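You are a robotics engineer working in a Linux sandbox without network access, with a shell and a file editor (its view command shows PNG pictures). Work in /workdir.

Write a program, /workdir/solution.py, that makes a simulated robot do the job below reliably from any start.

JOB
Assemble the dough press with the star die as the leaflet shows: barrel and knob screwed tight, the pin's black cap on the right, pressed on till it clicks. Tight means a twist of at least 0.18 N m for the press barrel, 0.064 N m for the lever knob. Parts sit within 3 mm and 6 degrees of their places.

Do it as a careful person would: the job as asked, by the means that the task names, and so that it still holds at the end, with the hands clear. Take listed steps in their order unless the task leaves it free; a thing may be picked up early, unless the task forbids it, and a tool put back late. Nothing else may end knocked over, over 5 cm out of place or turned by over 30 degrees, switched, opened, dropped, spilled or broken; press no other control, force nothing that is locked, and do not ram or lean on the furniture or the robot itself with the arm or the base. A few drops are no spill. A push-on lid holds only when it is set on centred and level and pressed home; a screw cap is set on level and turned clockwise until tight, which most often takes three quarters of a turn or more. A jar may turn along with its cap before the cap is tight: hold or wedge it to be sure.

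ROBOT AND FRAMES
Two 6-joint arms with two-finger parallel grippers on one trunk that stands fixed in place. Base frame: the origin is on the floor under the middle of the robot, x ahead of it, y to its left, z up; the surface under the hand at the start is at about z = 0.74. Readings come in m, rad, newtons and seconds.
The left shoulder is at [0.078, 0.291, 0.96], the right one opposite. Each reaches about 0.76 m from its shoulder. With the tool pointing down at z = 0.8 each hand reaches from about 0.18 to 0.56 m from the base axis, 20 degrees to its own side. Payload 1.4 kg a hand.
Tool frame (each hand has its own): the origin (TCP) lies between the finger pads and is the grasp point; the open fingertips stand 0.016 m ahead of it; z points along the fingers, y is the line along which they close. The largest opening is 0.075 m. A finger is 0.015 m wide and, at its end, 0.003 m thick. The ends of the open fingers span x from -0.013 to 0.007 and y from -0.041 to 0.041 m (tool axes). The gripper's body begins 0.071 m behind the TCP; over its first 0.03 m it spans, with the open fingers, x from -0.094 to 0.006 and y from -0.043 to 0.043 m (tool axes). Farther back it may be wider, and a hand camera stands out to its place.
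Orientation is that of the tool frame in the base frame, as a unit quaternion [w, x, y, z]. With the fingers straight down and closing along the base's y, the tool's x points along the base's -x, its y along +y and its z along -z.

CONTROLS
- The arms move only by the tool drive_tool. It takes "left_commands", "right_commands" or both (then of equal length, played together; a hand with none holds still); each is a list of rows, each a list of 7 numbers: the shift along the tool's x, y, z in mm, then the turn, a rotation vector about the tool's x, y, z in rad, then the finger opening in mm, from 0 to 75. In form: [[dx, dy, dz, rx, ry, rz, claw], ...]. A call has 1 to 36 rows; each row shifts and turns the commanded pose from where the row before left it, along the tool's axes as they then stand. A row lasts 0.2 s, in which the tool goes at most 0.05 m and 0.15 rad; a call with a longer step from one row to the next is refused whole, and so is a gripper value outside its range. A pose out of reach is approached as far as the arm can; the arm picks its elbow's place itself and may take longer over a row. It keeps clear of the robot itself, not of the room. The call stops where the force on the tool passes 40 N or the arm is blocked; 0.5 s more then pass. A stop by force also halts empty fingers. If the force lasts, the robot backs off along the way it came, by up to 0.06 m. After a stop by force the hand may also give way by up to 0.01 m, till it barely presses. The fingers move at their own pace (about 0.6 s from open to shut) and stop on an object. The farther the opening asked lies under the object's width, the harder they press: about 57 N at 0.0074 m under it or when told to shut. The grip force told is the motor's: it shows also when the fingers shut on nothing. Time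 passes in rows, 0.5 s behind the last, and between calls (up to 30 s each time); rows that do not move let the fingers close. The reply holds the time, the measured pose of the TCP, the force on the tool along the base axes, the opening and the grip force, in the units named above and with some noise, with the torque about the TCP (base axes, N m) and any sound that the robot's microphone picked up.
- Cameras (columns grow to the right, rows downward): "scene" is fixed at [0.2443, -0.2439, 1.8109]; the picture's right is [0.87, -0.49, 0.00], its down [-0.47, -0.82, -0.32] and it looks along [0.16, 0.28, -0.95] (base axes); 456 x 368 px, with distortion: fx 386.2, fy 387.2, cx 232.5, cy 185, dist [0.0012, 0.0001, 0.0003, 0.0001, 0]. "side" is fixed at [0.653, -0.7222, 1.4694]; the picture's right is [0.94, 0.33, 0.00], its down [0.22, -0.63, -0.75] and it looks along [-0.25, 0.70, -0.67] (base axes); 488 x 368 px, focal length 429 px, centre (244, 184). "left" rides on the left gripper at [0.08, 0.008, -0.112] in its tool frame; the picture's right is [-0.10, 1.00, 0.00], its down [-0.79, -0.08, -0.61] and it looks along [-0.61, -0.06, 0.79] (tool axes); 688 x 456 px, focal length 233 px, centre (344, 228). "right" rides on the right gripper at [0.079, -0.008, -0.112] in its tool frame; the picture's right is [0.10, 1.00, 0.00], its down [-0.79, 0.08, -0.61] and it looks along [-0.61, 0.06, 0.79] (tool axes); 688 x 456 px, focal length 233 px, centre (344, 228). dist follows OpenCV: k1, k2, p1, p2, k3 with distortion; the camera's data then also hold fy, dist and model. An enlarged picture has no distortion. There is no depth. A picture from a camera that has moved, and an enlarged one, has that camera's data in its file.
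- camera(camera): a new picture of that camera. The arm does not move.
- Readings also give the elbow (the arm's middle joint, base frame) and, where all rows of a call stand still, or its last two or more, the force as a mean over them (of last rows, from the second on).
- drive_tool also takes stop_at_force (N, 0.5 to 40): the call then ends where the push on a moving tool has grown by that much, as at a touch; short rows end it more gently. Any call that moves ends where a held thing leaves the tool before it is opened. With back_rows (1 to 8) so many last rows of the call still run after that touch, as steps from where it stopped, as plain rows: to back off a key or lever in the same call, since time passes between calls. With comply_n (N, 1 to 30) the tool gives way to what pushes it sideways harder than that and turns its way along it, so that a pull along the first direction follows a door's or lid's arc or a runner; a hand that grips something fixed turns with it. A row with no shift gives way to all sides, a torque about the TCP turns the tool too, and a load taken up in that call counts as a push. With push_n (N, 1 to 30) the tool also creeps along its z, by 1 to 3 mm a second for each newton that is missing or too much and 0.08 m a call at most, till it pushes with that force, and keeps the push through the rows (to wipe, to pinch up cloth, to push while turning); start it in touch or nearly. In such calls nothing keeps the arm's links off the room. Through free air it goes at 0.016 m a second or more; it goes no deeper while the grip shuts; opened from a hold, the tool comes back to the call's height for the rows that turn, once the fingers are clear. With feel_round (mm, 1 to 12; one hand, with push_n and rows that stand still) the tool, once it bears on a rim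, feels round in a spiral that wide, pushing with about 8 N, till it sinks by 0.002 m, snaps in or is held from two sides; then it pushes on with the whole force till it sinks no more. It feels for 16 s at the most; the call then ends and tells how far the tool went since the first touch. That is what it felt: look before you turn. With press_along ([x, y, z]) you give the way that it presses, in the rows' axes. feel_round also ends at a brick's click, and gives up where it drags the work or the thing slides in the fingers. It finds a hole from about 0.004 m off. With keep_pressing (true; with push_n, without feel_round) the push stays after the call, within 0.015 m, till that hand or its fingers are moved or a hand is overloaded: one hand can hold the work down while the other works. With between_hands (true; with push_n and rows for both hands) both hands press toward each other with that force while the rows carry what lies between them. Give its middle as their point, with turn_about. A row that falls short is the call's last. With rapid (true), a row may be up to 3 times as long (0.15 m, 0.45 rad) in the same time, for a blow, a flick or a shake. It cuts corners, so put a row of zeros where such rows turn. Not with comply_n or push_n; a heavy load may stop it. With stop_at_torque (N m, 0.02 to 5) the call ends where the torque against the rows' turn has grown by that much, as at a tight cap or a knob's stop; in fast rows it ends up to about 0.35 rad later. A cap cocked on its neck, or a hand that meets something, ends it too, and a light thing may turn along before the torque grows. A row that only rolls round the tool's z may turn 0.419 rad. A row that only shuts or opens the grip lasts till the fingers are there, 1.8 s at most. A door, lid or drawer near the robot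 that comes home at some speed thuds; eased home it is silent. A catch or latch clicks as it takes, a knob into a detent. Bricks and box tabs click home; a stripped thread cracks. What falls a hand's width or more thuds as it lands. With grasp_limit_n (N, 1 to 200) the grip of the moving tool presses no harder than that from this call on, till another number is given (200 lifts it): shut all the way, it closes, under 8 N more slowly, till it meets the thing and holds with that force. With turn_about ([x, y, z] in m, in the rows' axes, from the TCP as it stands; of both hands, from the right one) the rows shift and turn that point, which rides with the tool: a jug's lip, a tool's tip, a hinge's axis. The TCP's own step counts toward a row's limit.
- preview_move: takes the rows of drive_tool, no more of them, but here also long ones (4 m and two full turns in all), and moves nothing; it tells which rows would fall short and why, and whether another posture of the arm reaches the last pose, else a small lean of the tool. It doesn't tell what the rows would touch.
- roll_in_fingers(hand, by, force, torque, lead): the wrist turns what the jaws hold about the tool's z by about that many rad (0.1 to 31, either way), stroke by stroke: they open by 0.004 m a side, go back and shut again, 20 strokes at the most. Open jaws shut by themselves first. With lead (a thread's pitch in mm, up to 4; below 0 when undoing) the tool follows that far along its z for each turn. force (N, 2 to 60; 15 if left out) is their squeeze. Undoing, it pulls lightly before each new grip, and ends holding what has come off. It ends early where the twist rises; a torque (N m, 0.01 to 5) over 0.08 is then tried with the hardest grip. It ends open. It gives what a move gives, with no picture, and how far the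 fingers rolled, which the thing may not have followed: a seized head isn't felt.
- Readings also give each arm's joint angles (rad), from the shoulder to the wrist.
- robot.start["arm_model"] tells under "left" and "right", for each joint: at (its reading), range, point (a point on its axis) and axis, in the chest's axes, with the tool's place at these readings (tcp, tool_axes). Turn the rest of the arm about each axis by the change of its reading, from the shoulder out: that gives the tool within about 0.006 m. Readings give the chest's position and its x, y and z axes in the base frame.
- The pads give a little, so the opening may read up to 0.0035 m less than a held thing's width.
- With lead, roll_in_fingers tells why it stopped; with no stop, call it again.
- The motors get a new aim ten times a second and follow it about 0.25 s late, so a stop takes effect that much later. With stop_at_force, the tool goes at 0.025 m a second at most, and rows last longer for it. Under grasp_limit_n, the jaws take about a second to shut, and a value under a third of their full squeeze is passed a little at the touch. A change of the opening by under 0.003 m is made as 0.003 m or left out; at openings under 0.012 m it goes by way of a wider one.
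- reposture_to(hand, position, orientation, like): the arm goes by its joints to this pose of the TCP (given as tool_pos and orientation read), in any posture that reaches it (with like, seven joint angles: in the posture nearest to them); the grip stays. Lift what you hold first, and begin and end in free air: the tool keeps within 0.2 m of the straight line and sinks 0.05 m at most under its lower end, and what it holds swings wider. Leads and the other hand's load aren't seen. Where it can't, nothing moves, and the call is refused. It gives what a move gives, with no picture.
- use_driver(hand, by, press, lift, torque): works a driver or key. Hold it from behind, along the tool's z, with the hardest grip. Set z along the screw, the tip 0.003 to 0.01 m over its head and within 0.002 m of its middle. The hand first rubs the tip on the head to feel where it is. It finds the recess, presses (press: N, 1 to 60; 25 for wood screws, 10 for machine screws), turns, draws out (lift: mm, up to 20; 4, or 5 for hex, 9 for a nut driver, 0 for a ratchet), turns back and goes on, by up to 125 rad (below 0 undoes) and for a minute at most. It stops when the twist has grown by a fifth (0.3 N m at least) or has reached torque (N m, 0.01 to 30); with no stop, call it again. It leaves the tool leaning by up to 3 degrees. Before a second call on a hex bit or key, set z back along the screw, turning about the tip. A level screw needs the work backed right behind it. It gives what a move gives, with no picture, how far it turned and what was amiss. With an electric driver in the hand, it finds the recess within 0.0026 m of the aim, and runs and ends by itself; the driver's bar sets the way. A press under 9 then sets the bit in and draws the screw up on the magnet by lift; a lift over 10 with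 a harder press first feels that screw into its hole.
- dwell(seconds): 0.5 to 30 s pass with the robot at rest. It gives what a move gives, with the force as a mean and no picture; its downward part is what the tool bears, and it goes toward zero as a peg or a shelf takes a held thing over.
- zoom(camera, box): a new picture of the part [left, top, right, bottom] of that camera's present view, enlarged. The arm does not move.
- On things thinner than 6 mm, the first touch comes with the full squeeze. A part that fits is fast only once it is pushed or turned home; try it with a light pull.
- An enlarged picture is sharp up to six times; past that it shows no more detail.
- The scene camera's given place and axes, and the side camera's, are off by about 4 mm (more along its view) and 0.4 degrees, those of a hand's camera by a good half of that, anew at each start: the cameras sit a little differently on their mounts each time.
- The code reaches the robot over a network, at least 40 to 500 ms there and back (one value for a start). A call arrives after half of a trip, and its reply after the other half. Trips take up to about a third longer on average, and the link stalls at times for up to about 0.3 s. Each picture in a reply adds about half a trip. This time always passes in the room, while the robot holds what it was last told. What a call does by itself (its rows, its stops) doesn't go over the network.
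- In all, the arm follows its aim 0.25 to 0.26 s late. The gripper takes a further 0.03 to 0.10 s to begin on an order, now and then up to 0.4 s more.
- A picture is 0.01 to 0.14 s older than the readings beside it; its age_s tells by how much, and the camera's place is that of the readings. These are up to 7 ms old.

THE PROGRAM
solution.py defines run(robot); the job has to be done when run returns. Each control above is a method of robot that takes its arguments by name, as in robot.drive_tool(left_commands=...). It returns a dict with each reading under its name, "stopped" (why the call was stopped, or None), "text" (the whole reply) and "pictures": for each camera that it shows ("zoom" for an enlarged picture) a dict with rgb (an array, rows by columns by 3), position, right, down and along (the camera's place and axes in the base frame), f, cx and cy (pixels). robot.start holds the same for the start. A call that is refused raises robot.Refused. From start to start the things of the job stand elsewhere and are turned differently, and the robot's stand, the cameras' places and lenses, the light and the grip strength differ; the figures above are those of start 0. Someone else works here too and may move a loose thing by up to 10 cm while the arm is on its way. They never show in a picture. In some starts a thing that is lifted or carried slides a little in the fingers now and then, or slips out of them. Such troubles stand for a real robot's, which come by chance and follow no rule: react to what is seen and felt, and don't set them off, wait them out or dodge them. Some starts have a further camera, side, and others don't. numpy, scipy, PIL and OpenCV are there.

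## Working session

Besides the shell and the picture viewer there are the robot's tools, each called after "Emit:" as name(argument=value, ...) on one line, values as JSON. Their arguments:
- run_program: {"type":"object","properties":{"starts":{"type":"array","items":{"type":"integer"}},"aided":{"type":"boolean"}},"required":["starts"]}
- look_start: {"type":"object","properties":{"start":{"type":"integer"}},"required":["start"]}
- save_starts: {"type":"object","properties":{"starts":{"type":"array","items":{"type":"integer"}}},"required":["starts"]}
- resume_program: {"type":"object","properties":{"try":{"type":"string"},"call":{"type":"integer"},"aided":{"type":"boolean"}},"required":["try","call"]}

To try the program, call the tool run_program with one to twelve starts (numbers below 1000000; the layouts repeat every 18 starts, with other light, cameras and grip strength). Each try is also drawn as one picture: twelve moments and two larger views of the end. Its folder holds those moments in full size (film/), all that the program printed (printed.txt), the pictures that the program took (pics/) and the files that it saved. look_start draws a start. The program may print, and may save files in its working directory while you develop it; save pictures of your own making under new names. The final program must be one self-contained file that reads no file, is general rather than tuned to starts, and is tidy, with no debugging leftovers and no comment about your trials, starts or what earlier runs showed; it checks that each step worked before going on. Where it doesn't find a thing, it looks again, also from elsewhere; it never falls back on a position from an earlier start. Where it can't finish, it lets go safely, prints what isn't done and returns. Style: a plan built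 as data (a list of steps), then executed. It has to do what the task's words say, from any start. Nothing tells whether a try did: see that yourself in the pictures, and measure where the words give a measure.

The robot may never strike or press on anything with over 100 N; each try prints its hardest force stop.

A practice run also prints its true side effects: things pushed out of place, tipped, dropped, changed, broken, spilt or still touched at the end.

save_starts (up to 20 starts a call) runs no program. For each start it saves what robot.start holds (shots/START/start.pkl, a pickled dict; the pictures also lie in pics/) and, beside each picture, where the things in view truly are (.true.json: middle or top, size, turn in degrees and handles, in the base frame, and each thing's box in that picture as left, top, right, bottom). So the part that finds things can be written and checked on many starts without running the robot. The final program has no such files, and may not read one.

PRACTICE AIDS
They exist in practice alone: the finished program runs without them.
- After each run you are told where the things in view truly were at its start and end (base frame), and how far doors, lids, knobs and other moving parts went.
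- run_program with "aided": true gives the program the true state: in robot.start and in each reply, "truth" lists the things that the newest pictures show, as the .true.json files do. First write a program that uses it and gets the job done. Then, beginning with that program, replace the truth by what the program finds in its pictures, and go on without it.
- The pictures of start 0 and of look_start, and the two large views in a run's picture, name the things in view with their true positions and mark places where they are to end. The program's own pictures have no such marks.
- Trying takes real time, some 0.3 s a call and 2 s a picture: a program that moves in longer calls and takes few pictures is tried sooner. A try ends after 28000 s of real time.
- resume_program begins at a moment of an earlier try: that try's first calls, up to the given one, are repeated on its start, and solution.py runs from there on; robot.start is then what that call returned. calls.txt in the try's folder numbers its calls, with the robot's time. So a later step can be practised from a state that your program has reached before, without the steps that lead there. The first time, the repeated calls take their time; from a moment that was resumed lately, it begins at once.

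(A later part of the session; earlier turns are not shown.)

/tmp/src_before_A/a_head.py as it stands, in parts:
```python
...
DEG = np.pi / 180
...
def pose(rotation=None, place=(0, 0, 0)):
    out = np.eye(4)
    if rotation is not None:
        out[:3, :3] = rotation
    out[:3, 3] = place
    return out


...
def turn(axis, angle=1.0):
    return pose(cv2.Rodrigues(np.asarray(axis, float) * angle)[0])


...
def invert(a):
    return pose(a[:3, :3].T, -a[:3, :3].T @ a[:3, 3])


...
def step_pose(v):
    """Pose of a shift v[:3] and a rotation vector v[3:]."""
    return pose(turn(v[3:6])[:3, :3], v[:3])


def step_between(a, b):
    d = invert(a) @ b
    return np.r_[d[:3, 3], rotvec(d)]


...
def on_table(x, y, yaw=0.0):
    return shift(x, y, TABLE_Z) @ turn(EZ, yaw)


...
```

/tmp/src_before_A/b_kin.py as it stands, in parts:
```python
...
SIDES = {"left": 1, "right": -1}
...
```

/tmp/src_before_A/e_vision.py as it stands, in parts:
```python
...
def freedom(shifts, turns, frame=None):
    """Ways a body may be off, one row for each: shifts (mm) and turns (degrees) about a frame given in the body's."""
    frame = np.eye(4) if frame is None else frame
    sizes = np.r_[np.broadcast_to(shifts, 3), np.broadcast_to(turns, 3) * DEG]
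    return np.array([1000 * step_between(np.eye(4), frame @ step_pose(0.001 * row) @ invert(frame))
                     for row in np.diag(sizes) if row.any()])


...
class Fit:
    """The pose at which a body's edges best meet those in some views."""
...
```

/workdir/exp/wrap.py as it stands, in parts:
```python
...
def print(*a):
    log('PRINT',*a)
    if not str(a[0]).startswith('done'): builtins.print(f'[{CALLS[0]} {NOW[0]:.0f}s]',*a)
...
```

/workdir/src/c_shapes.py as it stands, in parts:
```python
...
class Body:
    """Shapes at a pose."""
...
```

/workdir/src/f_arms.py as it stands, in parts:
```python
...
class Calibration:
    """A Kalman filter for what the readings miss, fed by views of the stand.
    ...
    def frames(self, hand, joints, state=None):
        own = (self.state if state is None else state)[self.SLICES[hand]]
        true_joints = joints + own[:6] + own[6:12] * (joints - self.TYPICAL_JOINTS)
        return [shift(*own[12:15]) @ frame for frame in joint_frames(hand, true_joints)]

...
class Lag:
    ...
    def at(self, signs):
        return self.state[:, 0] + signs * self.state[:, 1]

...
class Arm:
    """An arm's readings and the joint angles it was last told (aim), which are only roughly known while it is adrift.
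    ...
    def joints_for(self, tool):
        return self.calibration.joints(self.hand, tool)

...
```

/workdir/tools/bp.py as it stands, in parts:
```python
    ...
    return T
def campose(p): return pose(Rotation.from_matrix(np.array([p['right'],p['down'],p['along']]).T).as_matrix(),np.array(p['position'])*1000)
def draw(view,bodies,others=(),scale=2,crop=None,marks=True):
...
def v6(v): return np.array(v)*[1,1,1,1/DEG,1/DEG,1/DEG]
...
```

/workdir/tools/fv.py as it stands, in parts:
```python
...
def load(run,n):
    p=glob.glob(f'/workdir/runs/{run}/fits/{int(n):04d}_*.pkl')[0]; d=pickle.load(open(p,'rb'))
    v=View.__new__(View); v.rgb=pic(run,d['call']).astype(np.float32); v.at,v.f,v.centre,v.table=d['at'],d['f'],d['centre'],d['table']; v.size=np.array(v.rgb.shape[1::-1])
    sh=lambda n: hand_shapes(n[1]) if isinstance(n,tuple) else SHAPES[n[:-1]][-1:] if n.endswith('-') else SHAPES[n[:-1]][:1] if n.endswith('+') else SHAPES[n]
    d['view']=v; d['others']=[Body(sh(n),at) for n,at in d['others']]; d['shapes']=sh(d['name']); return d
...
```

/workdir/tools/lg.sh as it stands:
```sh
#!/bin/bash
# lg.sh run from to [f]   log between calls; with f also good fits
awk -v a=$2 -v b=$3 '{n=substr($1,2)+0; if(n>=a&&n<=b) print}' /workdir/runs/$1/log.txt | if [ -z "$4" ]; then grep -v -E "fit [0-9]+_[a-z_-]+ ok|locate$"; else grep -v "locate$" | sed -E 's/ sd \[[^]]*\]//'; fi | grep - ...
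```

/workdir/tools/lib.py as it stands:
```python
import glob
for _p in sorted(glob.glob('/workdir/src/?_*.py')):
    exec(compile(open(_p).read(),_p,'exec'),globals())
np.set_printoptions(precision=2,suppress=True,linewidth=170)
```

Emit:
run_program(starts=[43,45,54,56], aided=true)

```text
start 43: the program ran to its end; ended at 1065 s after 667 calls; force stops 0; side effects: none; picture: runs/043_start43/film.png
truly, at the start (base frame, m): press stand middle [0.496, 0.088, 0.837], turned -88.0 degrees; catch dish middle [0.326, 0.316, 0.751], turned -92.0 degrees; star die middle [0.31, -0.022, 0.747], turned 122.0 degrees; press piston middle [0.44, -0.127, 0.777], turned 175.0 degrees; press lever middle [0.445, 0.376, 0.756], turned 55.0 degrees; pivot pin middle [0.544, 0.265, 0.78], turned 51.0 degrees; press barrel middle [0.528, -0.046, 0.775], turned 87.0 degrees; pin cap middle [0.443, -0.027, 0.749], turned -164.0 degrees; lever knob middle [0.382, -0.013, 0.757], turned 116.0 degrees; salt dough tub middle [0.358, -0.33, 0.771], turned -78.0 degrees; brown carton left bottom flap middle [0.323, -0.515, 0.748], turned to 0.0 degrees (shut 90.0, open 0.0); brown carton front bottom flap middle [0.319, -0.545, 0.742], turned to 0.0 degrees (shut 90.0, open 0.0); brown carton left wall middle [0.403, -0.515, 0.748], turned to 2.0 degrees (shut 90.0, open 0.0); brown carton middle [0.403, -0.545, 0.742], turned -90.0 degrees; play colour box middle [0.483, -0.325, 0.765], turned -97.0 degrees; pin block middle [0.544, 0.265, 0.762], turned -129.0 degrees
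truly, at the end (base frame, m): press stand middle [0.457, 0.119, 0.837], turned -105.0 degrees; catch dish middle [0.451, 0.12, 0.771], turned -106.0 degrees; star die middle [0.45, 0.121, 0.825], turned 153.0 degrees; press piston middle [0.45, 0.121, 0.87], turned -173.0 degrees; press lever middle [0.462, 0.118, 0.924], turned -105.0 degrees; pivot pin middle [0.533, 0.101, 0.919], turned -15.0 degrees; press barrel middle [0.45, 0.121, 0.85], turned 87.0 degrees; pin cap middle [0.525, 0.07, 0.919], turned -15.0 degrees; lever knob middle [0.395, 0.135, 0.947], turned -169.0 degrees; door lever middle [0.089, 0.572, 1.021], turned to -0.0 degrees (shut 0.0, open 40.0); salt dough tub middle [0.358, -0.33, 0.771], turned -78.0 degrees; brown carton left bottom flap middle [0.323, -0.515, 0.748], turned to 0.0 degrees (shut 90.0, open 0.0); brown carton front bottom flap middle [0.319, -0.545, 0.742], turned to 0.0 degrees (shut 90.0, open 0.0); play colour box middle [0.483, -0.325, 0.765], turned -97.0 degrees; noodle die middle [0.328, -0.1, 0.747], turned 90.0 degrees; brown carton left wall middle [0.403, -0.515, 0.748], turned to 2.0 degrees (shut 90.0, open 0.0)
truly, parts that move: brown carton left bottom flap turns from 90 (shut) to 0 (open) degrees: 0 at the start, 0 to 0 on the way, 0 at the end; brown carton front bottom flap turns from 90 (shut) to 0 (open) degrees: 0 at the start, 0 to 0 on the way, 0 at the end; brown carton left wall turns from 90 (shut) to 0 (open) degrees: 2 at the start, 2 to 2 on the way, 2 at the end; brown carton left top flap turns from 90 (shut) to 0 (open) degrees: 0 at the start, 0 to 0 on the way, 0 at the end; door lever turns from 0 (shut) to 40 (open) degrees: -0 at the start, -0 to -0 on the way, -0 at the end
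[65 92s] INJECTED DROP dish at [375. 207. 813.]
[65 92s] trouble with 'slide the dish under the shelf': the left arm was stopped: the held thing has left the tool
[304 458s] INJECTED DROP pin at [557. 239. 890.]
[304 458s] trouble with 'push the pin in from the left': the left arm was stopped: the held thing has left the tool
end 667 1065s cpu 59

start 45: the program ran to its end; ended at 2142 s after 1270 calls; force stops 0; side effects: none; picture: runs/043_start45/film.png
truly, at the start (base frame, m): press stand middle [0.517, 0.052, 0.837], turned -82.0 degrees; catch dish middle [0.347, 0.351, 0.751], turned 46.0 degrees; star die middle [0.396, -0.153, 0.747], turned 57.0 degrees; press piston middle [0.284, 0.005, 0.777], turned 74.0 degrees; press lever middle [0.451, 0.186, 0.756], turned -78.0 degrees; pivot pin middle [0.321, 0.077, 0.78], turned 75.0 degrees; press barrel middle [0.559, -0.122, 0.766], turned 112.0 degrees; pin cap middle [0.421, -0.255, 0.749], turned 124.0 degrees; lever knob middle [0.475, -0.099, 0.757], turned 34.0 degrees; pin block middle [0.321, 0.077, 0.762], turned -105.0 degrees; salt dough tub middle [0.358, -0.38, 0.771], turned -78.0 degrees; brown carton left bottom flap middle [0.323, -0.565, 0.748], turned to 0.0 degrees (shut 90.0, open 0.0); brown carton front bottom flap middle [0.319, -0.595, 0.742], turned to 0.0 degrees (shut 90.0, open 0.0); brown carton left wall middle [0.403, -0.565, 0.748], turned to 2.0 degrees (shut 90.0, open 0.0); brown carton middle [0.403, -0.595, 0.742], turned -90.0 degrees; play colour box middle [0.483, -0.375, 0.765], turned -97.0 degrees
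truly, at the end (base frame, m): press stand middle [0.47, 0.112, 0.837], turned -109.0 degrees; catch dish middle [0.464, 0.113, 0.771], turned 20.0 degrees; star die middle [0.463, 0.115, 0.825], turned 83.0 degrees; press piston middle [0.464, 0.115, 0.87], turned 111.0 degrees; press lever middle [0.476, 0.11, 0.924], turned -109.0 degrees; pivot pin middle [0.544, 0.088, 0.919], turned -19.0 degrees; press barrel middle [0.463, 0.115, 0.85], turned -102.0 degrees; pin cap middle [0.534, 0.058, 0.919], turned 157.0 degrees; lever knob middle [0.41, 0.132, 0.947], turned 120.0 degrees; door lever middle [0.088, 0.522, 1.021], turned to -0.0 degrees (shut 0.0, open 40.0); salt dough tub middle [0.358, -0.38, 0.771], turned -78.0 degrees; noodle die middle [0.328, -0.15, 0.747], turned 90.0 degrees; play colour box middle [0.483, -0.375, 0.765], turned -97.0 degrees; brown carton left bottom flap middle [0.323, -0.565, 0.748], turned to 0.0 degrees (shut 90.0, open 0.0); pin block middle [0.319, 0.074, 0.762], turned -104.0 degrees; brown carton front bottom flap middle [0.319, -0.595, 0.742], turned to 0.0 degrees (shut 90.0, open 0.0)
truly, parts that move: brown carton left bottom flap turns from 90 (shut) to 0 (open) degrees: 0 at the start, 0 to 0 on the way, 0 at the end; brown carton front bottom flap turns from 90 (shut) to 0 (open) degrees: 0 at the start, 0 to 0 on the way, 0 at the end; brown carton left wall turns from 90 (shut) to 0 (open) degrees: 2 at the start, 2 to 2 on the way, 2 at the end; brown carton left top flap turns from 90 (shut) to 0 (open) degrees: 0 at the start, 0 to 0 on the way, 0 at the end; door lever turns from 0 (shut) to 40 (open) degrees: -0 at the start, -0 to -0 on the way, -0 at the end
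[33 29s] trouble with 'measure the hands against the stand': the stand is not where it was
[44 45s] trouble with 'measure the hands against the stand': the stand is not where it was
[57 67s] trouble with 'measure the hands against the stand': the stand is not where it was
[68 84s] trouble with 'measure the hands against the stand': the stand is not where it was
[79 101s] trouble with 'measure the hands against the stand': the stand is not where it was
[92 124s] trouble with 'measure the hands against the stand': the stand is not where it was
[127 191s] trouble with 'set the stand where both hands reach it': the left arm was stopped: stopped in row 9 (left hand): the held thing left the tool; the commanded pose is now the measured one
[199 303s] trouble with 'lay the star die on the neck': the die is not where it was
[297 442s] trouble with 'screw the barrel tight': the left arm did not get where it was sent
[531 869s] INJECTED DROP pin at [ 445.   43. 1015.]
[531 869s] trouble with 'push the pin in from the left': the left arm was stopped: the held thing has left the tool
[544 888s] trouble with 'push the pin in from the left': the pin is not where it was
[641 1023s] INJECTED DROP cap at [ 503. -178.  789.]
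[641 1023s] trouble with 'press the cap on from the right till it clicks': the right arm was stopped: the held thing has left the tool
[735 1221s] trouble with 'press the cap on from the right till it clicks': the right arm was stopped: stopped in row 10 (right hand): the held thing left the tool; the commanded pose is now the measured one
[945 1583s] trouble with 'press the cap on from the right till it clicks': the cap did not click
end 1270 2142s cpu 163

start 54: the program ran to its end; ended at 1475 s after 804 calls; force stops 0; side effects: none; picture: runs/043_start54/film.png
truly, at the start (base frame, m): press stand middle [0.488, 0.072, 0.837], turned -90.0 degrees; catch dish middle [0.634, 0.193, 0.751], turned 121.0 degrees; star die middle [0.325, -0.003, 0.747], turned 147.0 degrees; press piston middle [0.591, -0.231, 0.777], turned -70.0 degrees; press lever middle [0.308, 0.255, 0.756], turned 178.0 degrees; pivot pin middle [0.418, 0.215, 0.78], turned 63.0 degrees; press barrel middle [0.585, -0.085, 0.766], turned 24.0 degrees; pin cap middle [0.438, -0.214, 0.749], turned -80.0 degrees; lever knob middle [0.456, -0.069, 0.757], turned 126.0 degrees; pin block middle [0.418, 0.215, 0.762], turned -117.0 degrees; salt dough tub middle [0.358, -0.38, 0.771], turned -78.0 degrees; brown carton left bottom flap middle [0.323, -0.565, 0.748], turned to 0.0 degrees (shut 90.0, open 0.0); brown carton front bottom flap middle [0.319, -0.595, 0.742], turned to 0.0 degrees (shut 90.0, open 0.0); brown carton left wall middle [0.403, -0.565, 0.748], turned to 2.0 degrees (shut 90.0, open 0.0); play colour box middle [0.483, -0.375, 0.765], turned -97.0 degrees; brown carton middle [0.403, -0.595, 0.742], turned -90.0 degrees
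truly, at the end (base frame, m): press stand middle [0.472, 0.072, 0.837], turned -104.0 degrees; catch dish middle [0.466, 0.072, 0.771], turned 127.0 degrees; star die middle [0.465, 0.074, 0.825], turned -122.0 degrees; press piston middle [0.464, 0.074, 0.87], turned -42.0 degrees; press lever middle [0.477, 0.07, 0.924], turned -104.0 degrees; pivot pin middle [0.548, 0.054, 0.919], turned 166.0 degrees; press barrel middle [0.465, 0.074, 0.85], turned -128.0 degrees; pin cap middle [0.54, 0.023, 0.919], turned -14.0 degrees; lever knob middle [0.41, 0.088, 0.947], turned -42.0 degrees; door lever middle [0.089, 0.522, 1.021], turned to -0.0 degrees (shut 0.0, open 40.0); salt dough tub middle [0.358, -0.38, 0.771], turned -78.0 degrees; pin block middle [0.419, 0.215, 0.762], turned -117.0 degrees; noodle die middle [0.328, -0.15, 0.747], turned 90.0 degrees; play colour box middle [0.483, -0.375, 0.765], turned -97.0 degrees; brown carton left bottom flap middle [0.323, -0.565, 0.748], turned to 0.0 degrees (shut 90.0, open 0.0); brown carton front bottom flap middle [0.319, -0.595, 0.742], turned to 0.0 degrees (shut 90.0, open 0.0)
truly, parts that move: brown carton left bottom flap turns from 90 (shut) to 0 (open) degrees: 0 at the start, 0 to 0 on the way, 0 at the end; brown carton front bottom flap turns from 90 (shut) to 0 (open) degrees: 0 at the start, 0 to 0 on the way, 0 at the end; brown carton left wall turns from 90 (shut) to 0 (open) degrees: 2 at the start, 2 to 2 on the way, 2 at the end; door lever turns from 0 (shut) to 40 (open) degrees: -0 at the start, -0 to -0 on the way, -0 at the end; brown carton left top flap turns from 90 (shut) to 0 (open) degrees: 0 at the start, 0 to 0 on the way, 0 at the end; brown carton front top flap turns from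 90 (shut) to 0 (open) degrees: 0 at the start, 0 to 0 on the way, 0 at the end
[102 157s] INJECTED DROP die at [389.  19. 858.]
[102 157s] trouble with 'lay the star die on the neck': the left arm was stopped: the held thing has left the tool
[415 684s] INJECTED DROP cap at [ 477. -168.  791.]
[415 684s] trouble with 'press the cap on from the right till it clicks': the right arm was stopped: the held thing has left the tool
[552 963s] INJECTED DROP knob at [437. -35. 874.]
[552 963s] trouble with 'set the knob on the stud': the left arm was stopped: the held thing has left the tool
end 804 1475s cpu 94

start 56: the program ran to its end; ended at 743 s after 458 calls; force stops 0; side effects: none; picture: runs/043_start56/film.png
truly, at the start (base frame, m): press stand middle [0.55, -0.004, 0.837], turned -80.0 degrees; catch dish middle [0.351, 0.069, 0.751], turned 118.0 degrees; star die middle [0.347, -0.071, 0.747], turned -156.0 degrees; press piston middle [0.545, -0.242, 0.777], turned 45.0 degrees; press lever middle [0.465, 0.244, 0.756], turned 18.0 degrees; pivot pin middle [0.601, 0.148, 0.78], turned 118.0 degrees; press barrel middle [0.647, -0.137, 0.766], turned -109.0 degrees; pin cap middle [0.512, -0.161, 0.749], turned 43.0 degrees; lever knob middle [0.427, -0.135, 0.757], turned 18.0 degrees; noodle die middle [0.378, -0.2, 0.747], turned 90.0 degrees; salt dough tub middle [0.408, -0.43, 0.771], turned -78.0 degrees; pin block middle [0.601, 0.148, 0.762], turned -62.0 degrees; play colour box middle [0.533, -0.425, 0.765], turned -97.0 degrees
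truly, at the end (base frame, m): press stand middle [0.502, 0.006, 0.837], turned -105.0 degrees; catch dish middle [0.495, 0.006, 0.771], turned 127.0 degrees; star die middle [0.495, 0.008, 0.825], turned -141.0 degrees; press piston middle [0.494, 0.007, 0.87], turned 75.0 degrees; press lever middle [0.507, 0.004, 0.924], turned -105.0 degrees; pivot pin middle [0.632, 0.286, 0.748], turned 153.0 degrees; press barrel middle [0.495, 0.008, 0.85], turned 139.0 degrees; pin cap middle [0.512, -0.161, 0.749], turned 43.0 degrees; lever knob middle [0.427, -0.135, 0.757], turned 18.0 degrees; salt dough tub middle [0.408, -0.43, 0.771], turned -78.0 degrees; noodle die middle [0.378, -0.2, 0.747], turned 90.0 degrees; door middle [-0.15, 0.472, 0.999], turned to 0.0 degrees (shut 0.0, open 100.0); play colour box middle [0.533, -0.425, 0.765], turned -97.0 degrees; brown carton left bottom flap middle [0.373, -0.615, 0.748], turned to 0.0 degrees (shut 90.0, open 0.0); brown carton front bottom flap middle [0.369, -0.645, 0.742], turned to 0.0 degrees (shut 90.0, open 0.0); brown carton left wall middle [0.453, -0.615, 0.748], turned to 2.0 degrees (shut 90.0, open 0.0)
truly, parts that move: door turns from 0 (shut) to 100 (open) degrees: 0 at the start, 0 to 0 on the way, 0 at the end; brown carton left bottom flap turns from 90 (shut) to 0 (open) degrees: 0 at the start, 0 to 0 on the way, 0 at the end; brown carton front bottom flap turns from 90 (shut) to 0 (open) degrees: 0 at the start, 0 to 0 on the way, 0 at the end; brown carton left wall turns from 90 (shut) to 0 (open) degrees: 2 at the start, 2 to 2 on the way, 2 at the end; brown carton left top flap turns from 90 (shut) to 0 (open) degrees: 0 at the start, 0 to 0 on the way, 0 at the end
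[415 674s] INJECTED DROP pin at [621. 135. 900.]
[415 674s] trouble with 'push the pin in from the left': the left arm was stopped: the held thing has left the tool
[424 686s] trouble with 'push the pin in from the left': no way to take the pin
[430 690s] trouble with 'push the pin in from the left': no way to take the pin
[436 699s] trouble with 'push the pin in from the left': no way to take the pin
[442 708s] trouble with 'push the pin in from the left': no way to take the pin
[448 718s] trouble with 'push the pin in from the left': no way to take the pin
[454 727s] trouble with 'push the pin in from the left': no way to take the pin
[458 743s] not done: push the pin in from the left; press the cap on from the right till it clicks; set the knob on the stud; screw the knob tight; centre the lever; push the pin's head home; see that the dish is still at its stop; take the hands clear
end 458 743s cpu 65
```

```bash
cd /workdir; tools/lg.sh 043_start45 0 135 f | grep -v -E "rate_poses|stud_ev" | head -90
```

```text
[0 0s] STEP 0 find the stand cpu 0
[25 8s] true stand [517. 52. -82.] believed [517.31 45.73 -81.46]
[25 8s] STEP 1 measure the hands against the stand cpu 3
[27 20s] fit 0031_stand ok sup 0.96 cov 0.94 n 605 f 368 moved [-32.2 -0.6 -14.6 -2.1 5.1 -1.2] sight
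[29 23s] fit 0032_stand BAD sup 0.12 cov 0.61 n 600 f 329 moved [-2.1 -3. -1.7 -0.1 0.2 -0.2] sight
[30 23s] fit 0033_stand ok sup 0.94 cov 0.92 n 564 f 301 moved [-4.4 -21.3 -13.9 -4.8 1.6 -0.5] sight
[32 29s] fit 0034_stand BAD sup 0.28 cov 0.68 n 653 f 341 moved [13.7 -2.3 4.2 1.4 -0.6 -2.4] sight
[33 29s] fit 0035_stand BAD sup 0.33 cov 0.69 n 644 f 330 moved [14.3 1. 4.2 1.4 -1.4 -3.1] sight
[33 29s] TROUBLE the stand is not where it was see_stand<calibrate
[33 29s] PRINT trouble with 'measure the hands against the stand': the stand is not where it was
[39 36s] survey .. 
[39 36s] STEP 1 measure the hands against the stand cpu 5
[41 42s] fit 0050_stand ok sup 0.97 cov 0.94 n 710 f 410 moved [1.2 2.9 1.5 0.4 0.1 -0.9] sight
[43 45s] fit 0051_stand BAD sup 0.31 cov 0.66 n 664 f 384 moved [-1.9 8.5 0.3 1.2 -0.2 0.1] sight
[44 45s] fit 0052_stand BAD sup 0.35 cov 0.65 n 614 f 354 moved [-3.9 9.3 1.1 1.1 -0.1 -0.9] sight
[44 45s] TROUBLE the stand is not where it was see_stand<calibrate
[44 45s] PRINT trouble with 'measure the hands against the stand': the stand is not where it was
[50 52s] survey .. 
[50 52s] STEP 1 measure the hands against the stand cpu 8
[52 58s] fit 0067_stand ok sup 0.97 cov 0.96 n 642 f 338 moved [1.3 2.6 3.2 0.3 0.1 -0.9] sight
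[54 61s] fit 0068_stand ok sup 0.71 cov 0.80 n 682 f 390 moved [13.6 -5.1 9.5 1. -1.5 0.2] sight
[56 67s] fit 0069_stand BAD sup 0.32 cov 0.67 n 674 f 384 moved [0.3 2. 1.4 0.7 -0.4 -0.3] sight
[57 67s] fit 0070_stand BAD sup 0.33 cov 0.67 n 621 f 354 moved [-1.3 2.3 1.6 0.7 -0. -1.3] sight
[57 67s] TROUBLE the stand is not where it was see_stand<calibrate
[57 67s] PRINT trouble with 'measure the hands against the stand': the stand is not where it was
[63 74s] survey .. 
[63 74s] STEP 1 measure the hands against the stand cpu 10
[65 80s] fit 0085_stand ok sup 0.94 cov 0.94 n 681 f 358 moved [2.6 -0.6 0.6 0.1 0. -1.1] sight
[67 84s] fit 0086_stand BAD sup 0.30 cov 0.64 n 665 f 381 moved [0.1 4.8 -0.1 0.4 -0.3 -0.2] sight
[68 84s] fit 0087_stand BAD sup 0.35 cov 0.62 n 621 f 352 moved [-5.7 5.7 1.3 0.8 -0.1 -1.1] sight
[68 84s] TROUBLE the stand is not where it was see_stand<calibrate
[68 84s] PRINT trouble with 'measure the hands against the stand': the stand is not where it was
[74 91s] survey .. 
[74 91s] STEP 1 measure the hands against the stand cpu 13
[76 97s] fit 0102_stand ok sup 0.96 cov 0.94 n 617 f 311 moved [6.4 5.6 6.2 0.5 -0.5 -1.1] sight
[78 101s] fit 0103_stand BAD sup 0.12 cov 0.72 n 787 f 551 moved [-0.6 -0.9 -0.2 0.1 0.1 -0.] sight
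[79 101s] fit 0104_stand BAD sup 0.38 cov 0.79 n 749 f 501 moved [-4.4 -5.1 -6.8 -0.9 0.3 -1.6] sight
[79 101s] TROUBLE the stand is not where it was see_stand<calibrate
[79 101s] PRINT trouble with 'measure the hands against the stand': the stand is not where it was
[85 108s] survey .. 
[85 108s] STEP 1 measure the hands against the stand cpu 15
[87 114s] fit 0119_stand ok sup 0.94 cov 0.92 n 724 f 386 moved [-1.4 -5.3 -4.4 -0.2 0.3 -1.] sight
[89 118s] fit 0120_stand ok sup 0.65 cov 0.79 n 682 f 398 moved [2.2 -1.1 1.2 -0.5 0.4 1.1] sight
[91 124s] fit 0121_stand BAD sup 0.17 cov 0.62 n 660 f 368 moved [1.2 2.1 0.7 0.2 -0.1 0.1] sight
[92 124s] fit 0122_stand BAD sup 0.32 cov 0.64 n 624 f 351 moved [-0.1 8.7 1.2 0.5 -0.2 -1.1] sight
[92 124s] TROUBLE the stand is not where it was see_stand<calibrate
[92 124s] PRINT trouble with 'measure the hands against the stand': the stand is not where it was
[98 131s] survey .. 
[98 131s] STEP 1 measure the hands against the stand cpu 18
[101 140s] fit 0137_stand ok sup 0.95 cov 0.95 n 960 f 511 moved [4.5 5.1 1.3 0.6 -1.3 -1.] sight
[103 145s] fit 0138_stand ok sup 0.94 cov 0.95 n 526 f 400 moved [-12.9 -0.3 -3.3 -0.9 0.7 1.6] sight
[105 148s] fit 0139_stand ok sup 0.75 cov 0.88 n 693 f 391 moved [4.6 1.6 2.2 -0. -0.6 0.6] sight
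[108 156s] fit 0140_stand ok sup 0.91 cov 0.96 n 571 f 369 moved [-10.6 -1.7 4.6 1.1 3. -2.] sight
[110 160s] fit 0141_stand ok sup 0.93 cov 0.96 n 669 f 407 moved [-3. -1.7 0.7 -0.3 0.5 -0.1] sight
[112 163s] fit 0142_stand ok sup 0.96 cov 0.95 n 876 f 570 moved [-1.7 -0.9 1.2 0.1 -0. 0.3] sight
[112 163s] true stand [517. 52. -82.] believed [522.21 49.24 -81.87]
[112 163s] STEP 2 find the parts cpu 20
[112 163s] true stand [517. 52. -82.] believed [522.21 49.24 -81.87]
[112 163s] STEP 3 set the stand where both hands reach it cpu 20
[114 163s] plan_haul lever -> <lever left hold 8 mark 0.62 rest (array([470., 300., 740.]), 0)> 
[116 176s] fit 0143_lever ok sup 0.96 cov 0.82 n 312 f 423 moved [1. 2.5 -1.9 0.1 0. -0.9] sight
[122 184s] fit 0146_lever ok sup 0.95 cov 0.84 n 358 f 356 moved [-0.7 1.3 -0.4 0. -0.1 0.2] sight
[123 186s] TRUE-MOVE press lever 9 mm to [454. 177. 756.] tilt 0
[125 188s] fit 0149_lever ok sup 0.87 cov 0.88 n 300 f 370 moved [6.6 0.4 -0.1 0.2 -0.2 -0.6] see_load
[126 188s] fit 0150_lever ok sup 0.85 cov 0.88 n 290 f 353 moved [6.6 0.5 -0.2 0.2 -0.2 -0.6] see_load
[126 188s] pick <lever left hold 8 mark 0.62 rest (array([470., 300., 740.]), 0)> 
[127 191s] STOP drive_tool stopped in row 9 (left hand): the held thing left the tool; the commanded pose is now the measured one
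[127 191s] TROUBLE the left arm was stopped: stopped in row 9 (left hand): the held thing left the tool; the commanded pose is now the measured one move<go<go<travel<approach<put_down<set_as
[127 191s] PRINT trouble with 'set the stand where both hands reach it': the left arm was stopped: stopped in row 9 (left hand): the held thing left the tool; the commanded pose is now the m
[135 203s] survey .. 
[135 203s] STEP 3 set the stand where both hands reach it cpu 30
```

```bash
cd /workdir; cat tools/fv.py | head -60; tools/py fv.py 043_start45 3 0.62 31 33 35 52 68 104; ls tools
```

```text
# fv.py run cols scale fitnumbers/callnumbers(c123)... -> view/a.png
from bp import *
import sys
def load(run,n):
    p=glob.glob(f'/workdir/runs/{run}/fits/{int(n):04d}_*.pkl')[0]; d=pickle.load(open(p,'rb'))
    v=View.__new__(View); v.rgb=pic(run,d['call']).astype(np.float32); v.at,v.f,v.centre,v.table=d['at'],d['f'],d['centre'],d['table']; v.size=np.array(v.rgb.shape[1::-1])
    sh=lambda n: hand_shapes(n[1]) if isinstance(n,tuple) else SHAPES[n[:-1]][-1:] if n.endswith('-') else SHAPES[n[:-1]][:1] if n.endswith('+') else SHAPES[n]
    d['view']=v; d['others']=[Body(sh(n),at) for n,at in d['others']]; d['shapes']=sh(d['name']); return d
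def pic(run,call):
    files=sorted((f for f in glob.glob(f'/workdir/runs/{run}/pics/*.png') if '/000_' not in f),key=lambda f:int(f.split('/')[-1].split('_')[0]))
    calls=[int(l.split()[0]) for l in open(f'/workdir/runs/{run}/calls.txt') if l.split()[-1] in('zoom','camera')]
    calls=calls[len(calls)-len(files):]
    return np.array(Image.open(files[calls.index(call)]).convert('RGB'))
if __name__=='__main__':
    run=sys.argv[1]; ims=[]; k=float(sys.argv[3])
    for a in sys.argv[4:]:
        if '_' in a: run=a; continue
        if a[0]=='c': im=pic(run,int(a[1:]))
        else: d=load(run,a); im=draw(d['view'],[Body(d['shapes'],d['result'])],d['others'],1)
        im=cv2.resize(im,None,fx=k,fy=k,interpolation=cv2.INTER_AREA); cv2.putText(im,a,(3,14),0,0.5,(255,255,0),1); ims.append(im)
    sheet(ims,int(sys.argv[2]))
am.py
bp.py
build.py
cp.py
dev.sh
dims.pkl
dr.py
drop.sh
ed.py
err.pkl
fake.py
fv.py
lay.py
lay2.py
lg.sh
lib.py
m1.py
m2.py
m3.py
m4.py
m5.py
m6.py
m7.py
mont.py
ortho.py
py
r1.py
r2.py
raw.py
refit.py
rf.py
t1.py
t10.py
t11.py
t12.py
t13.py
t14.py
t15.py
t16.py
t17.py
t18.py
t19.py
t2.py
t20.py
t21.py
t22.py
t23.py
t24.py
t25.py
t26.py
t27.py
t28.py
t29.py
t3.py
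t30.py
t31.py
t32.py
t33.py
t4.py
t5.py
t6.py
t7.py
t8.py
t9.py
top.py
```

View /workdir/view/a.png

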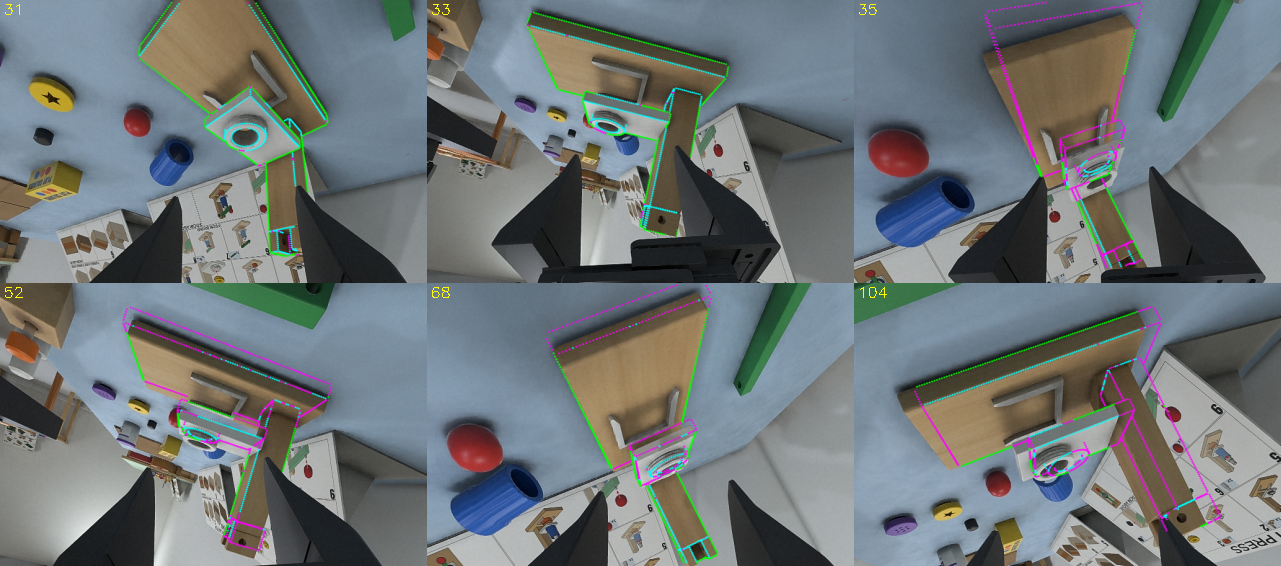

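```bash
cd /workdir; cat tools/bp.py | head -30; cat > tools/t34.py <<'EOF'
from fv import *
import json,re
run='043_start45'
def meta(run,call):
    files=sorted((f for f in glob.glob(f'/workdir/runs/{run}/pics/*.png') if '/000_' not in f),key=lambda f:int(f.split('/')[-1].split('_')[0]))
    calls=[int(l.split()[0]) for l in open(f'/workdir/runs/{run}/calls.txt') if l.split()[-1] in('zoom','camera')]
    calls=calls[len(calls)-len(files):]
    return json.load(open(files[calls.index(call)][:-4]+'.json'))
start=pickle.load(open(f'/workdir/runs/{run}/start.pkl','rb'))
arms={h:Arm(h,start,Calibration()) for h in SIDES}
S=on_table(517,52,-82*DEG)
rng=np.random.default_rng(0)
print(meta(run,27))
for n in (31,33,35,50,52,67,68,70,85,87,102,104,119,120,122,137,138,139,140,141,142):
    d=load(run,n); v=d['view']; best=None
    for k in range(14):
        g=d['result'] if k==0 else v.at@turn(rng.normal(size=3)*[3,3,1]*DEG)@invert(v.at)@d['guess']
        f=Fit([v],Body(d['shapes'],g),freedom(6,2),d['others'])
        if best is None or f.merit>best.merit: best=f
        if best.support>0.9: break
    cam=S@invert(best.at)@v.at
    m=meta(run,d['call']); m=m.get('camera',m)
    nom=pose(np.array([m['right'],m['down'],m['along']]).T,1000*np.array(m['position']))
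    h='left' if n<140 else 'right'
    j0=joints_for(h,nom@invert(arms[h].mount)); j1=joints_for(h,cam@invert(arms[h].mount))
    print(n,h,k,f'{best.support:.2f}',(j0/DEG).round(0),((j1-j0)/DEG).round(1),v6(step_between(nom,cam)))
EOF
tools/py t34.py
```

```text
# helpers for offline work
from lib import *
import json,pickle
from PIL import Image
def loadpic(p):
    j=json.load(open(p.replace('.png','.json'))); j['rgb']=np.array(Image.open(p).convert('RGB')); return j
def truthT(t):
    T=turn(EZ,t['yaw']*DEG); T[:3,3]=np.array(t['centre'])*1000; T[2,3]=740; return T
def truth_of(s):
    st=pickle.load(open(f'/workdir/shots/{s}/start.pkl','rb'))
    T={}
    for f in glob.glob(f'/workdir/shots/{s}/pics/*.true.json'):
        for t in json.load(open(f))['things']: T[t['name']]=t
    return T
def campose(p): return pose(Rotation.from_matrix(np.array([p['right'],p['down'],p['along']]).T).as_matrix(),np.array(p['position'])*1000)
def draw(view,bodies,others=(),scale=2,crop=None,marks=True):
    im=cv2.resize(view.rgb,None,fx=scale,fy=scale,interpolation=cv2.INTER_CUBIC).clip(0,255).astype(np.uint8)
    for b in bodies:
        o=Outline(view,b,[x for x in list(bodies)+list(others) if x is not b],4,3.0)
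        if not len(o.points): continue
        g,m=o.nearest(np.zeros(len(o.points)),1.5)
        for p,mm,w in zip(o.pixels,m,o.worth):
            c=((0,255,0) if w==1 else (0,255,255)) if mm>0.25 else (255,0,255)
            cv2.circle(im,tuple(np.rint(((p+.5)*scale-.5)*16).astype(int)),14,c,-1,cv2.LINE_AA,4)
    if crop is not None:
        P=np.concatenate([view.pixels(b.corners()) for b in bodies]); lo=np.maximum(P.min(0)-crop,0)*scale; hi=np.minimum(P.max(0)+crop,view.size)*scale
        im=im[int(lo[1]):int(hi[1]),int(lo[0]):int(hi[0])]
    return im
def sheet(ims,cols,out='/workdir/view/a.png',cell=None):
    ims=[i for i in ims if i.size]
{'position': [0.3408, 0.1587, 0.9854], 'right': [0.5476, 0.8353, 0.0475], 'down': [0.3, -0.249, 0.9208], 'along': [0.781, -0.4901, -0.387], 'f': 367.7, 'cx': 381.9, 'cy': 359.8, 'age_s': 0.031}
31 left 0 0.96 [-28.  20.   5.  35.   0.   0.] [-0.5 -4.1  5.2 -5.9 -1.8 -2.4] [-10.15  -2.71  -2.94  -4.97  -0.2   -2.57]
33 left 0 0.94 [ -8.  64. -55.  82. -42.  58.] [  0.4 -10.6  16.9 -13.8  -1.9  -1.7] [-5.67  5.52 -0.37 -4.27  1.41  5.1 ]
35 left 4 0.91 [-47.  62. -47.  78.  46. -52.] [-0.5 -6.5 12.6 -9.9 -2.4 -3.5] [-9.98 -7.1  -8.17 -0.26  0.42 -6.91]
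50 left 0 0.97 [-27.  17.  -0.  49.   2.   3.] [-0.5 -4.3  5.1 -5.7 -2.  -2.6] [-10.66  -4.46  -1.98  -5.13   0.11  -2.7 ]
52 left 0 0.96 [ -1.  56. -35.  74. -50.  62.] [ 0.7 -6.3 10.9 -9.  -2.  -1.2] [-7.12 -4.27 -1.98 -3.14  0.66  2.9 ]
67 left 0 0.98 [-27.  29.  -0.  36.   2.   3.] [-0.3 -4.2  6.1 -6.8 -2.1 -2.4] [-9.96 -4.74 -2.15 -5.17  0.06 -2.74]
68 left 0 0.95 [-54.  52. -28.  68.  55. -55.] [-0.9 -3.4  6.5 -5.8 -2.2 -4.4] [-12.43  -3.6  -10.42   0.32   1.22  -6.77]
70 left 0 0.94 [ -2.  55. -35.  74. -49.  62.] [ 0.7 -6.3 10.8 -9.1 -2.  -1.3] [-7.02 -4.25 -1.58 -3.17  0.78  2.87]
85 left 0 0.94 [-20.  21.   9.  33. -11. -14.] [ 0.1 -4.2  5.2 -5.9 -2.1 -1.9] [-5.17 -3.37 -5.   -4.42 -1.69 -2.53]
87 left 0 0.94 [ -2.  55. -35.  74. -49.  62.] [ 0.7 -6.4 11.  -9.2 -2.  -1.3] [-7.2  -4.75 -1.67 -3.24  0.75  2.85]
102 left 0 0.96 [-20.  38. -14.  49. -13. -12.] [ 0.1 -4.7  7.3 -7.6 -2.1 -2. ] [-4.   -7.31 -3.23 -4.55 -1.55 -2.28]
104 left 0 0.91 [ -5.   9.  31.  16. -36.  65.] [ 0.5 -4.5  4.  -4.  -2.3 -1.5] [-4.69  9.58 -1.42 -3.19  1.73  2.57]
119 left 0 0.94 [-20.  16.  18.  24. -12.  20.] [-0.1 -4.2  4.9 -5.7 -2.  -2.2] [-9.06 -0.53 -1.75 -5.27  0.64 -0.69]
120 left 0 0.90 [-55.  53. -32.  70.  56. -56.] [-0.9 -3.5  6.6 -5.6 -2.3 -4.7] [-12.65  -2.7  -11.45   0.46   1.32  -6.77]
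122 left 0 0.92 [ -3.  57. -40.  75. -49.  61.] [ 0.6 -6.7 11.8 -9.5 -2.  -1.3] [-7.29 -4.44 -1.27 -3.2   0.71  2.74]
137 left 0 0.95 [-35.  37. -24.  62.  12.  44.] [-1.  -4.9  7.9 -7.5 -1.8 -3.1] [-18.3   -0.84   4.09  -4.65   3.43  -1.19]
138 left 0 0.93 [-46.  16.  31.   4.  37. -55.] [-1.  -3.6  4.  -4.5 -1.6 -2.8] [ -7.14   7.98 -10.57  -0.64  -0.54  -6.31]
139 left 0 0.91 [-55.  54. -33.  70.  55. -56.] [-0.9 -3.6  6.7 -5.7 -2.3 -4.6] [-12.14  -2.58 -11.06   0.5    1.25  -6.74]
140 right 0 0.91 [ 52.  34.  11.   4. -35.   7.] [-0.1  0.4 -0.7  1.6  0.2 -2.7] [-7.29 -0.58 -1.21  1.16  2.14 -2.66]
141 right 0 0.93 [ 13.  49. -41.  68.  42. -38.] [ 0.1 -0.3  0.5  0.3 -0.3 -2.7] [-3.54 -0.32 -1.33  0.49  1.56 -1.79]
142 right 0 0.96 [ 17.  14.  26.   9.  37. -57.] [-0.1  0.1  0.2  0.2 -0.5 -2.6] [-3.34 -1.53 -2.13  0.68  1.46 -1.63]
```

```bash
cd /workdir; cat >> tools/t34.py <<'EOF'
    if h=='left': OBS.append((j0,invert(best.at)@v.at))
pickle.dump((OBS,arms['left'].mount),open('/tmp/obs45.pkl','wb'))
EOF
sed -i 's/^rng=np/OBS=[]; rng=np/' tools/t34.py; tools/py t34.py >/dev/null; cat > tools/t35.py <<'EOF'
from fv import *
from scipy.optimize import least_squares
OBS,mount=pickle.load(open('/tmp/obs45.pkl','rb'))
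c=Calibration(); S0=np.array([517,52,-82*DEG])
def res(x,k):
    st=np.zeros(45); st[:21]=x[:21]*c.ARM_SPREAD; S=on_table(*(S0+x[21:]*[.3,.3,.3*DEG]))
    r=[step_between(S@rel,c.frames('left',j,st)[-1]@mount@step_pose(st[15:21]))/np.r_[1,1,1,[.25*DEG]*3] for j,rel in OBS]
    return np.r_[np.ravel(r),x[:21]/k,x[21:]]
for k in (1,3,30):
    o=least_squares(res,np.zeros(24),args=(k,))
    print(k,o.x.round(1)); print(np.sqrt((o.fun[:6*len(OBS)].reshape(-1,6)**2).mean(0)).round(2))
print(o.fun[:6*len(OBS)].reshape(-1,6).round(1))
EOF
tools/py t35.py
```

```text
1 [-0.2  0.5 -0.2 -2.2 -1.2 -0.8 -0.8 -0.4  0.4  0.2 -0.3 -0.1 -3.   1.4  1.4 -0.9  0.5  0.9  0.3  0.9  0.9  0.1 -0.1 -0. ]
[1.16 2.74 0.53 0.78 0.7  2.13]
3 [-0.3  1.3 -0.1 -2.5 -1.2 -0.8 -1.  -0.4  1.1  0.9 -0.2 -0.2 -3.2  1.6  3.5 -1.   0.1  1.   0.5  1.2  1.2  0.  -0.   0. ]
[1.22 2.62 0.73 0.8  0.74 2.06]
30 [-0.3  1.5 -0.1 -2.6 -1.2 -0.8 -1.  -0.4  1.4  1.2 -0.2 -0.2 -3.3  1.6  4.2 -1.  -0.1  1.   0.6  1.2  1.2  0.  -0.   0. ]
[1.26 2.59 0.8  0.81 0.76 2.03]
[[ 0.3  0.2  1.  -0.1  0.5  0.5]
 [-3.4 -9.1 -0.   2.4 -1.  -7.7]
 [-0.6  3.1 -0.4 -1.  -0.2 -0.5]
 [ 1.   1.1  1.6  0.7  0.3  1.1]
 [ 0.3  0.   0.3 -0.1 -0.7  0.9]
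 [ 0.1 -0.1  0.5 -0.1  0.6  1.3]
 [ 1.   2.2 -0.8  0.2 -0.3 -0.7]
 [ 0.1  0.1  0.1 -0.2 -0.7  1.1]
 [-0.2  0.2  0.6  1.   0.   0.7]
 [ 0.4  0.5  0.2  0.  -0.7  1. ]
 [-0.8  0.6  1.   0.2 -0.5  1. ]
 [-2.7 -2.7 -2.  -1.1  0.3  0.1]
 [-0.2 -0.6 -0.5  0.3  0.1  0.5]
 [ 1.1  2.3  0.1 -0.2 -0.3 -0.9]
 [ 0.4  0.7  0.1 -0.4 -0.5  1.7]
 [ 2.1 -1.6 -0.6 -1.4  2.1  1.2]
 [ 0.1  1.2 -1.1  0.4  1.4 -0.2]
 [ 0.6  1.9 -0.2 -0.4 -0.3 -1.1]]
```

```bash
cd /workdir; cat runs/03[89]*/log.txt runs/04*/log.txt | grep -E "fit [0-9]+_stand .*sight$" | awk '{for(i=1;i<=NF;i++) if($i=="sup") print int($(i+1)*20)/20}' | sort -n | uniq -c; grep -E "fit [0-9]+_stand .*sup 0\.[0-6].*sight$" runs/03[89]*/log.txt runs/04*/log.txt | grep -v 043_start45 | sed -E 's/ sd \[[^]]*\]//; s/ +/ /g; s/runs.//; s/log.txt://' | cut -c1-150 | head -70
```

```text
      3 0.05
      3 0.1
      2 0.15
      3 0.2
      2 0.25
      6 0.3
      5 0.35
      4 0.4
      1 0.5
      1 0.6
      4 0.65
      1 0.7
      5 0.75
     22 0.8
    159 0.85
    708 0.9
    821 0.95
      3 1
038_start13/[433 680s] fit 0157_stand ok sup 0.42 cov 1.00 n 16 f 301 moved [-0.1 0.9 0.3 -0.1 0. -0.3] sight
038_start13/[434 680s] fit 0158_stand BAD sup 0.68 cov 0.66 n 13 f 285 moved [-1.2 1.6 0.2 0. 0. -0.4] sight
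038_start13/[449 713s] fit 0163_stand BAD sup 0.67 cov 0.81 n 14 f 302 moved [ 2.4 1.2 -0.2 -0.2 0.1 0.9] sight
038_start13/[450 713s] fit 0164_stand BAD sup 0.41 cov 0.65 n 15 f 286 moved [ 1.6 0.5 -0.1 -0. 0. -1.1] sight
038_start13/[485 773s] fit 0175_stand BAD sup 0.68 cov 0.00 n 15 f 282 moved [ 2.3 1. -0. -0. 0. 0.8] sight
038_start17/[376 585s] fit 0188_stand BAD sup 0.17 cov 0.60 n 460 f 336 moved [ 0.3 -0.4 1.6 -0.4 0.2 -0.1] sight
038_start17/[377 585s] fit 0189_stand ok sup 0.50 cov 0.67 n 425 f 311 moved [-4.1 -7.6 1. 0.3 0.4 -0. ] sight
038_start4/[69 91s] fit 0048_stand BAD sup 0.09 cov 0.45 n 221 f 233 moved [ 0.3 0.1 0.1 0. -0.3 -0. ] sight
038_start4/[70 91s] fit 0049_stand BAD sup 0.12 cov 0.35 n 233 f 233 moved [-0.8 4.1 -0. 0. -0.3 -0.1] sight
040_start37/[23 20s] fit 0030_stand BAD sup 0.20 cov 0.37 n 784 f 484 moved [-14.4 -18.5 14.5 -2.6 2. -0.3] sight
040_start37/[24 20s] fit 0031_stand BAD sup 0.20 cov 0.34 n 712 f 439 moved [-13.6 -10.3 12.8 -2.2 1.7 -0.6] sight
040_start42/[293 485s] fit 0106_stand ok sup 0.63 cov 0.82 n 249 f 418 moved [ 5.5 0.6 0.9 0.3 0.2 -0.5] sight
040_start42/[302 496s] fit 0110_stand BAD sup 0.41 cov 0.63 n 231 f 472 moved [ 3.3 -0.1 0.9 0. 0. 0.1] sight
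040_start42/[303 496s] fit 0111_stand ok sup 0.42 cov 0.66 n 225 f 450 moved [ 3.4 2.4 1. -0. -0. 0.1] sight
041_start39/[62 111s] fit 0047_stand BAD sup 0.35 cov 0.50 n 449 f 375 moved [-1.3 -2.8 -2.5 0.3 -0.7 -0.6] sight
041_start39/[63 111s] fit 0048_stand BAD sup 0.35 cov 0.52 n 409 f 342 moved [ 1.2 -3.4 -1.5 0.2 -0.7 -0.6] sight
041_start48/[88 155s] fit 0045_stand BAD sup 0.25 cov 0.71 n 662 f 459 moved [-3. -3.5 -1. 0.2 -0.1 -0.8] sight
041_start48/[89 155s] fit 0046_stand BAD sup 0.24 cov 0.72 n 511 f 411 moved [-1.5 -2.7 -0.2 0.2 -0. 0.3] sight
041_start52/[26 30s] fit 0031_stand BAD sup 0.06 cov 0.13 n 711 f 385 moved [ 0.2 -0.3 0.1 -0. 0. -0. ] sight
041_start52/[27 30s] fit 0032_stand BAD sup 0.07 cov 0.12 n 649 f 351 moved [ 0.6 -1.1 -0.3 -0. 0. -0.4] sight
```

```bash
cd /workdir; for f in runs/0[234]*/log.txt; do grep -H -A3 "TRUE-MOVE press stand" $f | awk '/TRUE-MOVE press stand/{l=$0; next} /stand is not where|sight/{if(l) print l; l=""}' ; done | sed -E 's/ +/ /g; s/runs.//; s/log.txt://' | cut -c1-120 | awk '$6>15 || $7>15' | head -40; grep -l "measure the hands.*not where" runs/*/log.txt
```

```text
029_start6/[30 36s] TRUE-MOVE press stand 46 mm to [561. 73. 837.] tilt 0
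031_start8/[68 83s] TRUE-MOVE press stand 4 mm to [468. 33. 837.] tilt 0
032_start8/[26 30s] TRUE-MOVE press stand 62 mm to [477. 32. 837.] tilt 0
032_start9/[64 92s] TRUE-MOVE press stand 6 mm to [471. 126. 837.] tilt 0
033_start9/[19 14s] TRUE-MOVE press stand 19 mm to [463. -4. 838.] tilt 1
033_start9/[80 115s] TRUE-MOVE press stand 4 mm to [474. 122. 837.] tilt 0
035_start16/[83 123s] TRUE-MOVE press stand 4 mm to [491. -39. 837.] tilt 0
039_start5/[48 76s] TRUE-MOVE press stand 5 mm to [441. 73. 837.] tilt 0
040_start37/[23 20s] TRUE-MOVE press stand 21 mm to [392. 27. 837.] tilt 0
041_start39/[57 92s] TRUE-MOVE press stand 8 mm to [496. 65. 837.] tilt 0
041_start39/[60 102s] TRUE-MOVE press stand 43 mm to [494. 108. 837.] tilt 0
041_start48/[86 153s] TRUE-MOVE press stand 8 mm to [405. 39. 837.] tilt 0
041_start52/[25 30s] TRUE-MOVE press stand 86 mm to [672. 19. 837.] tilt 0
runs/029_start6/log.txt
runs/032_start8/log.txt
runs/033_start9/log.txt
runs/040_start37/log.txt
runs/041_start52/log.txt
runs/043_start45/log.txt
```

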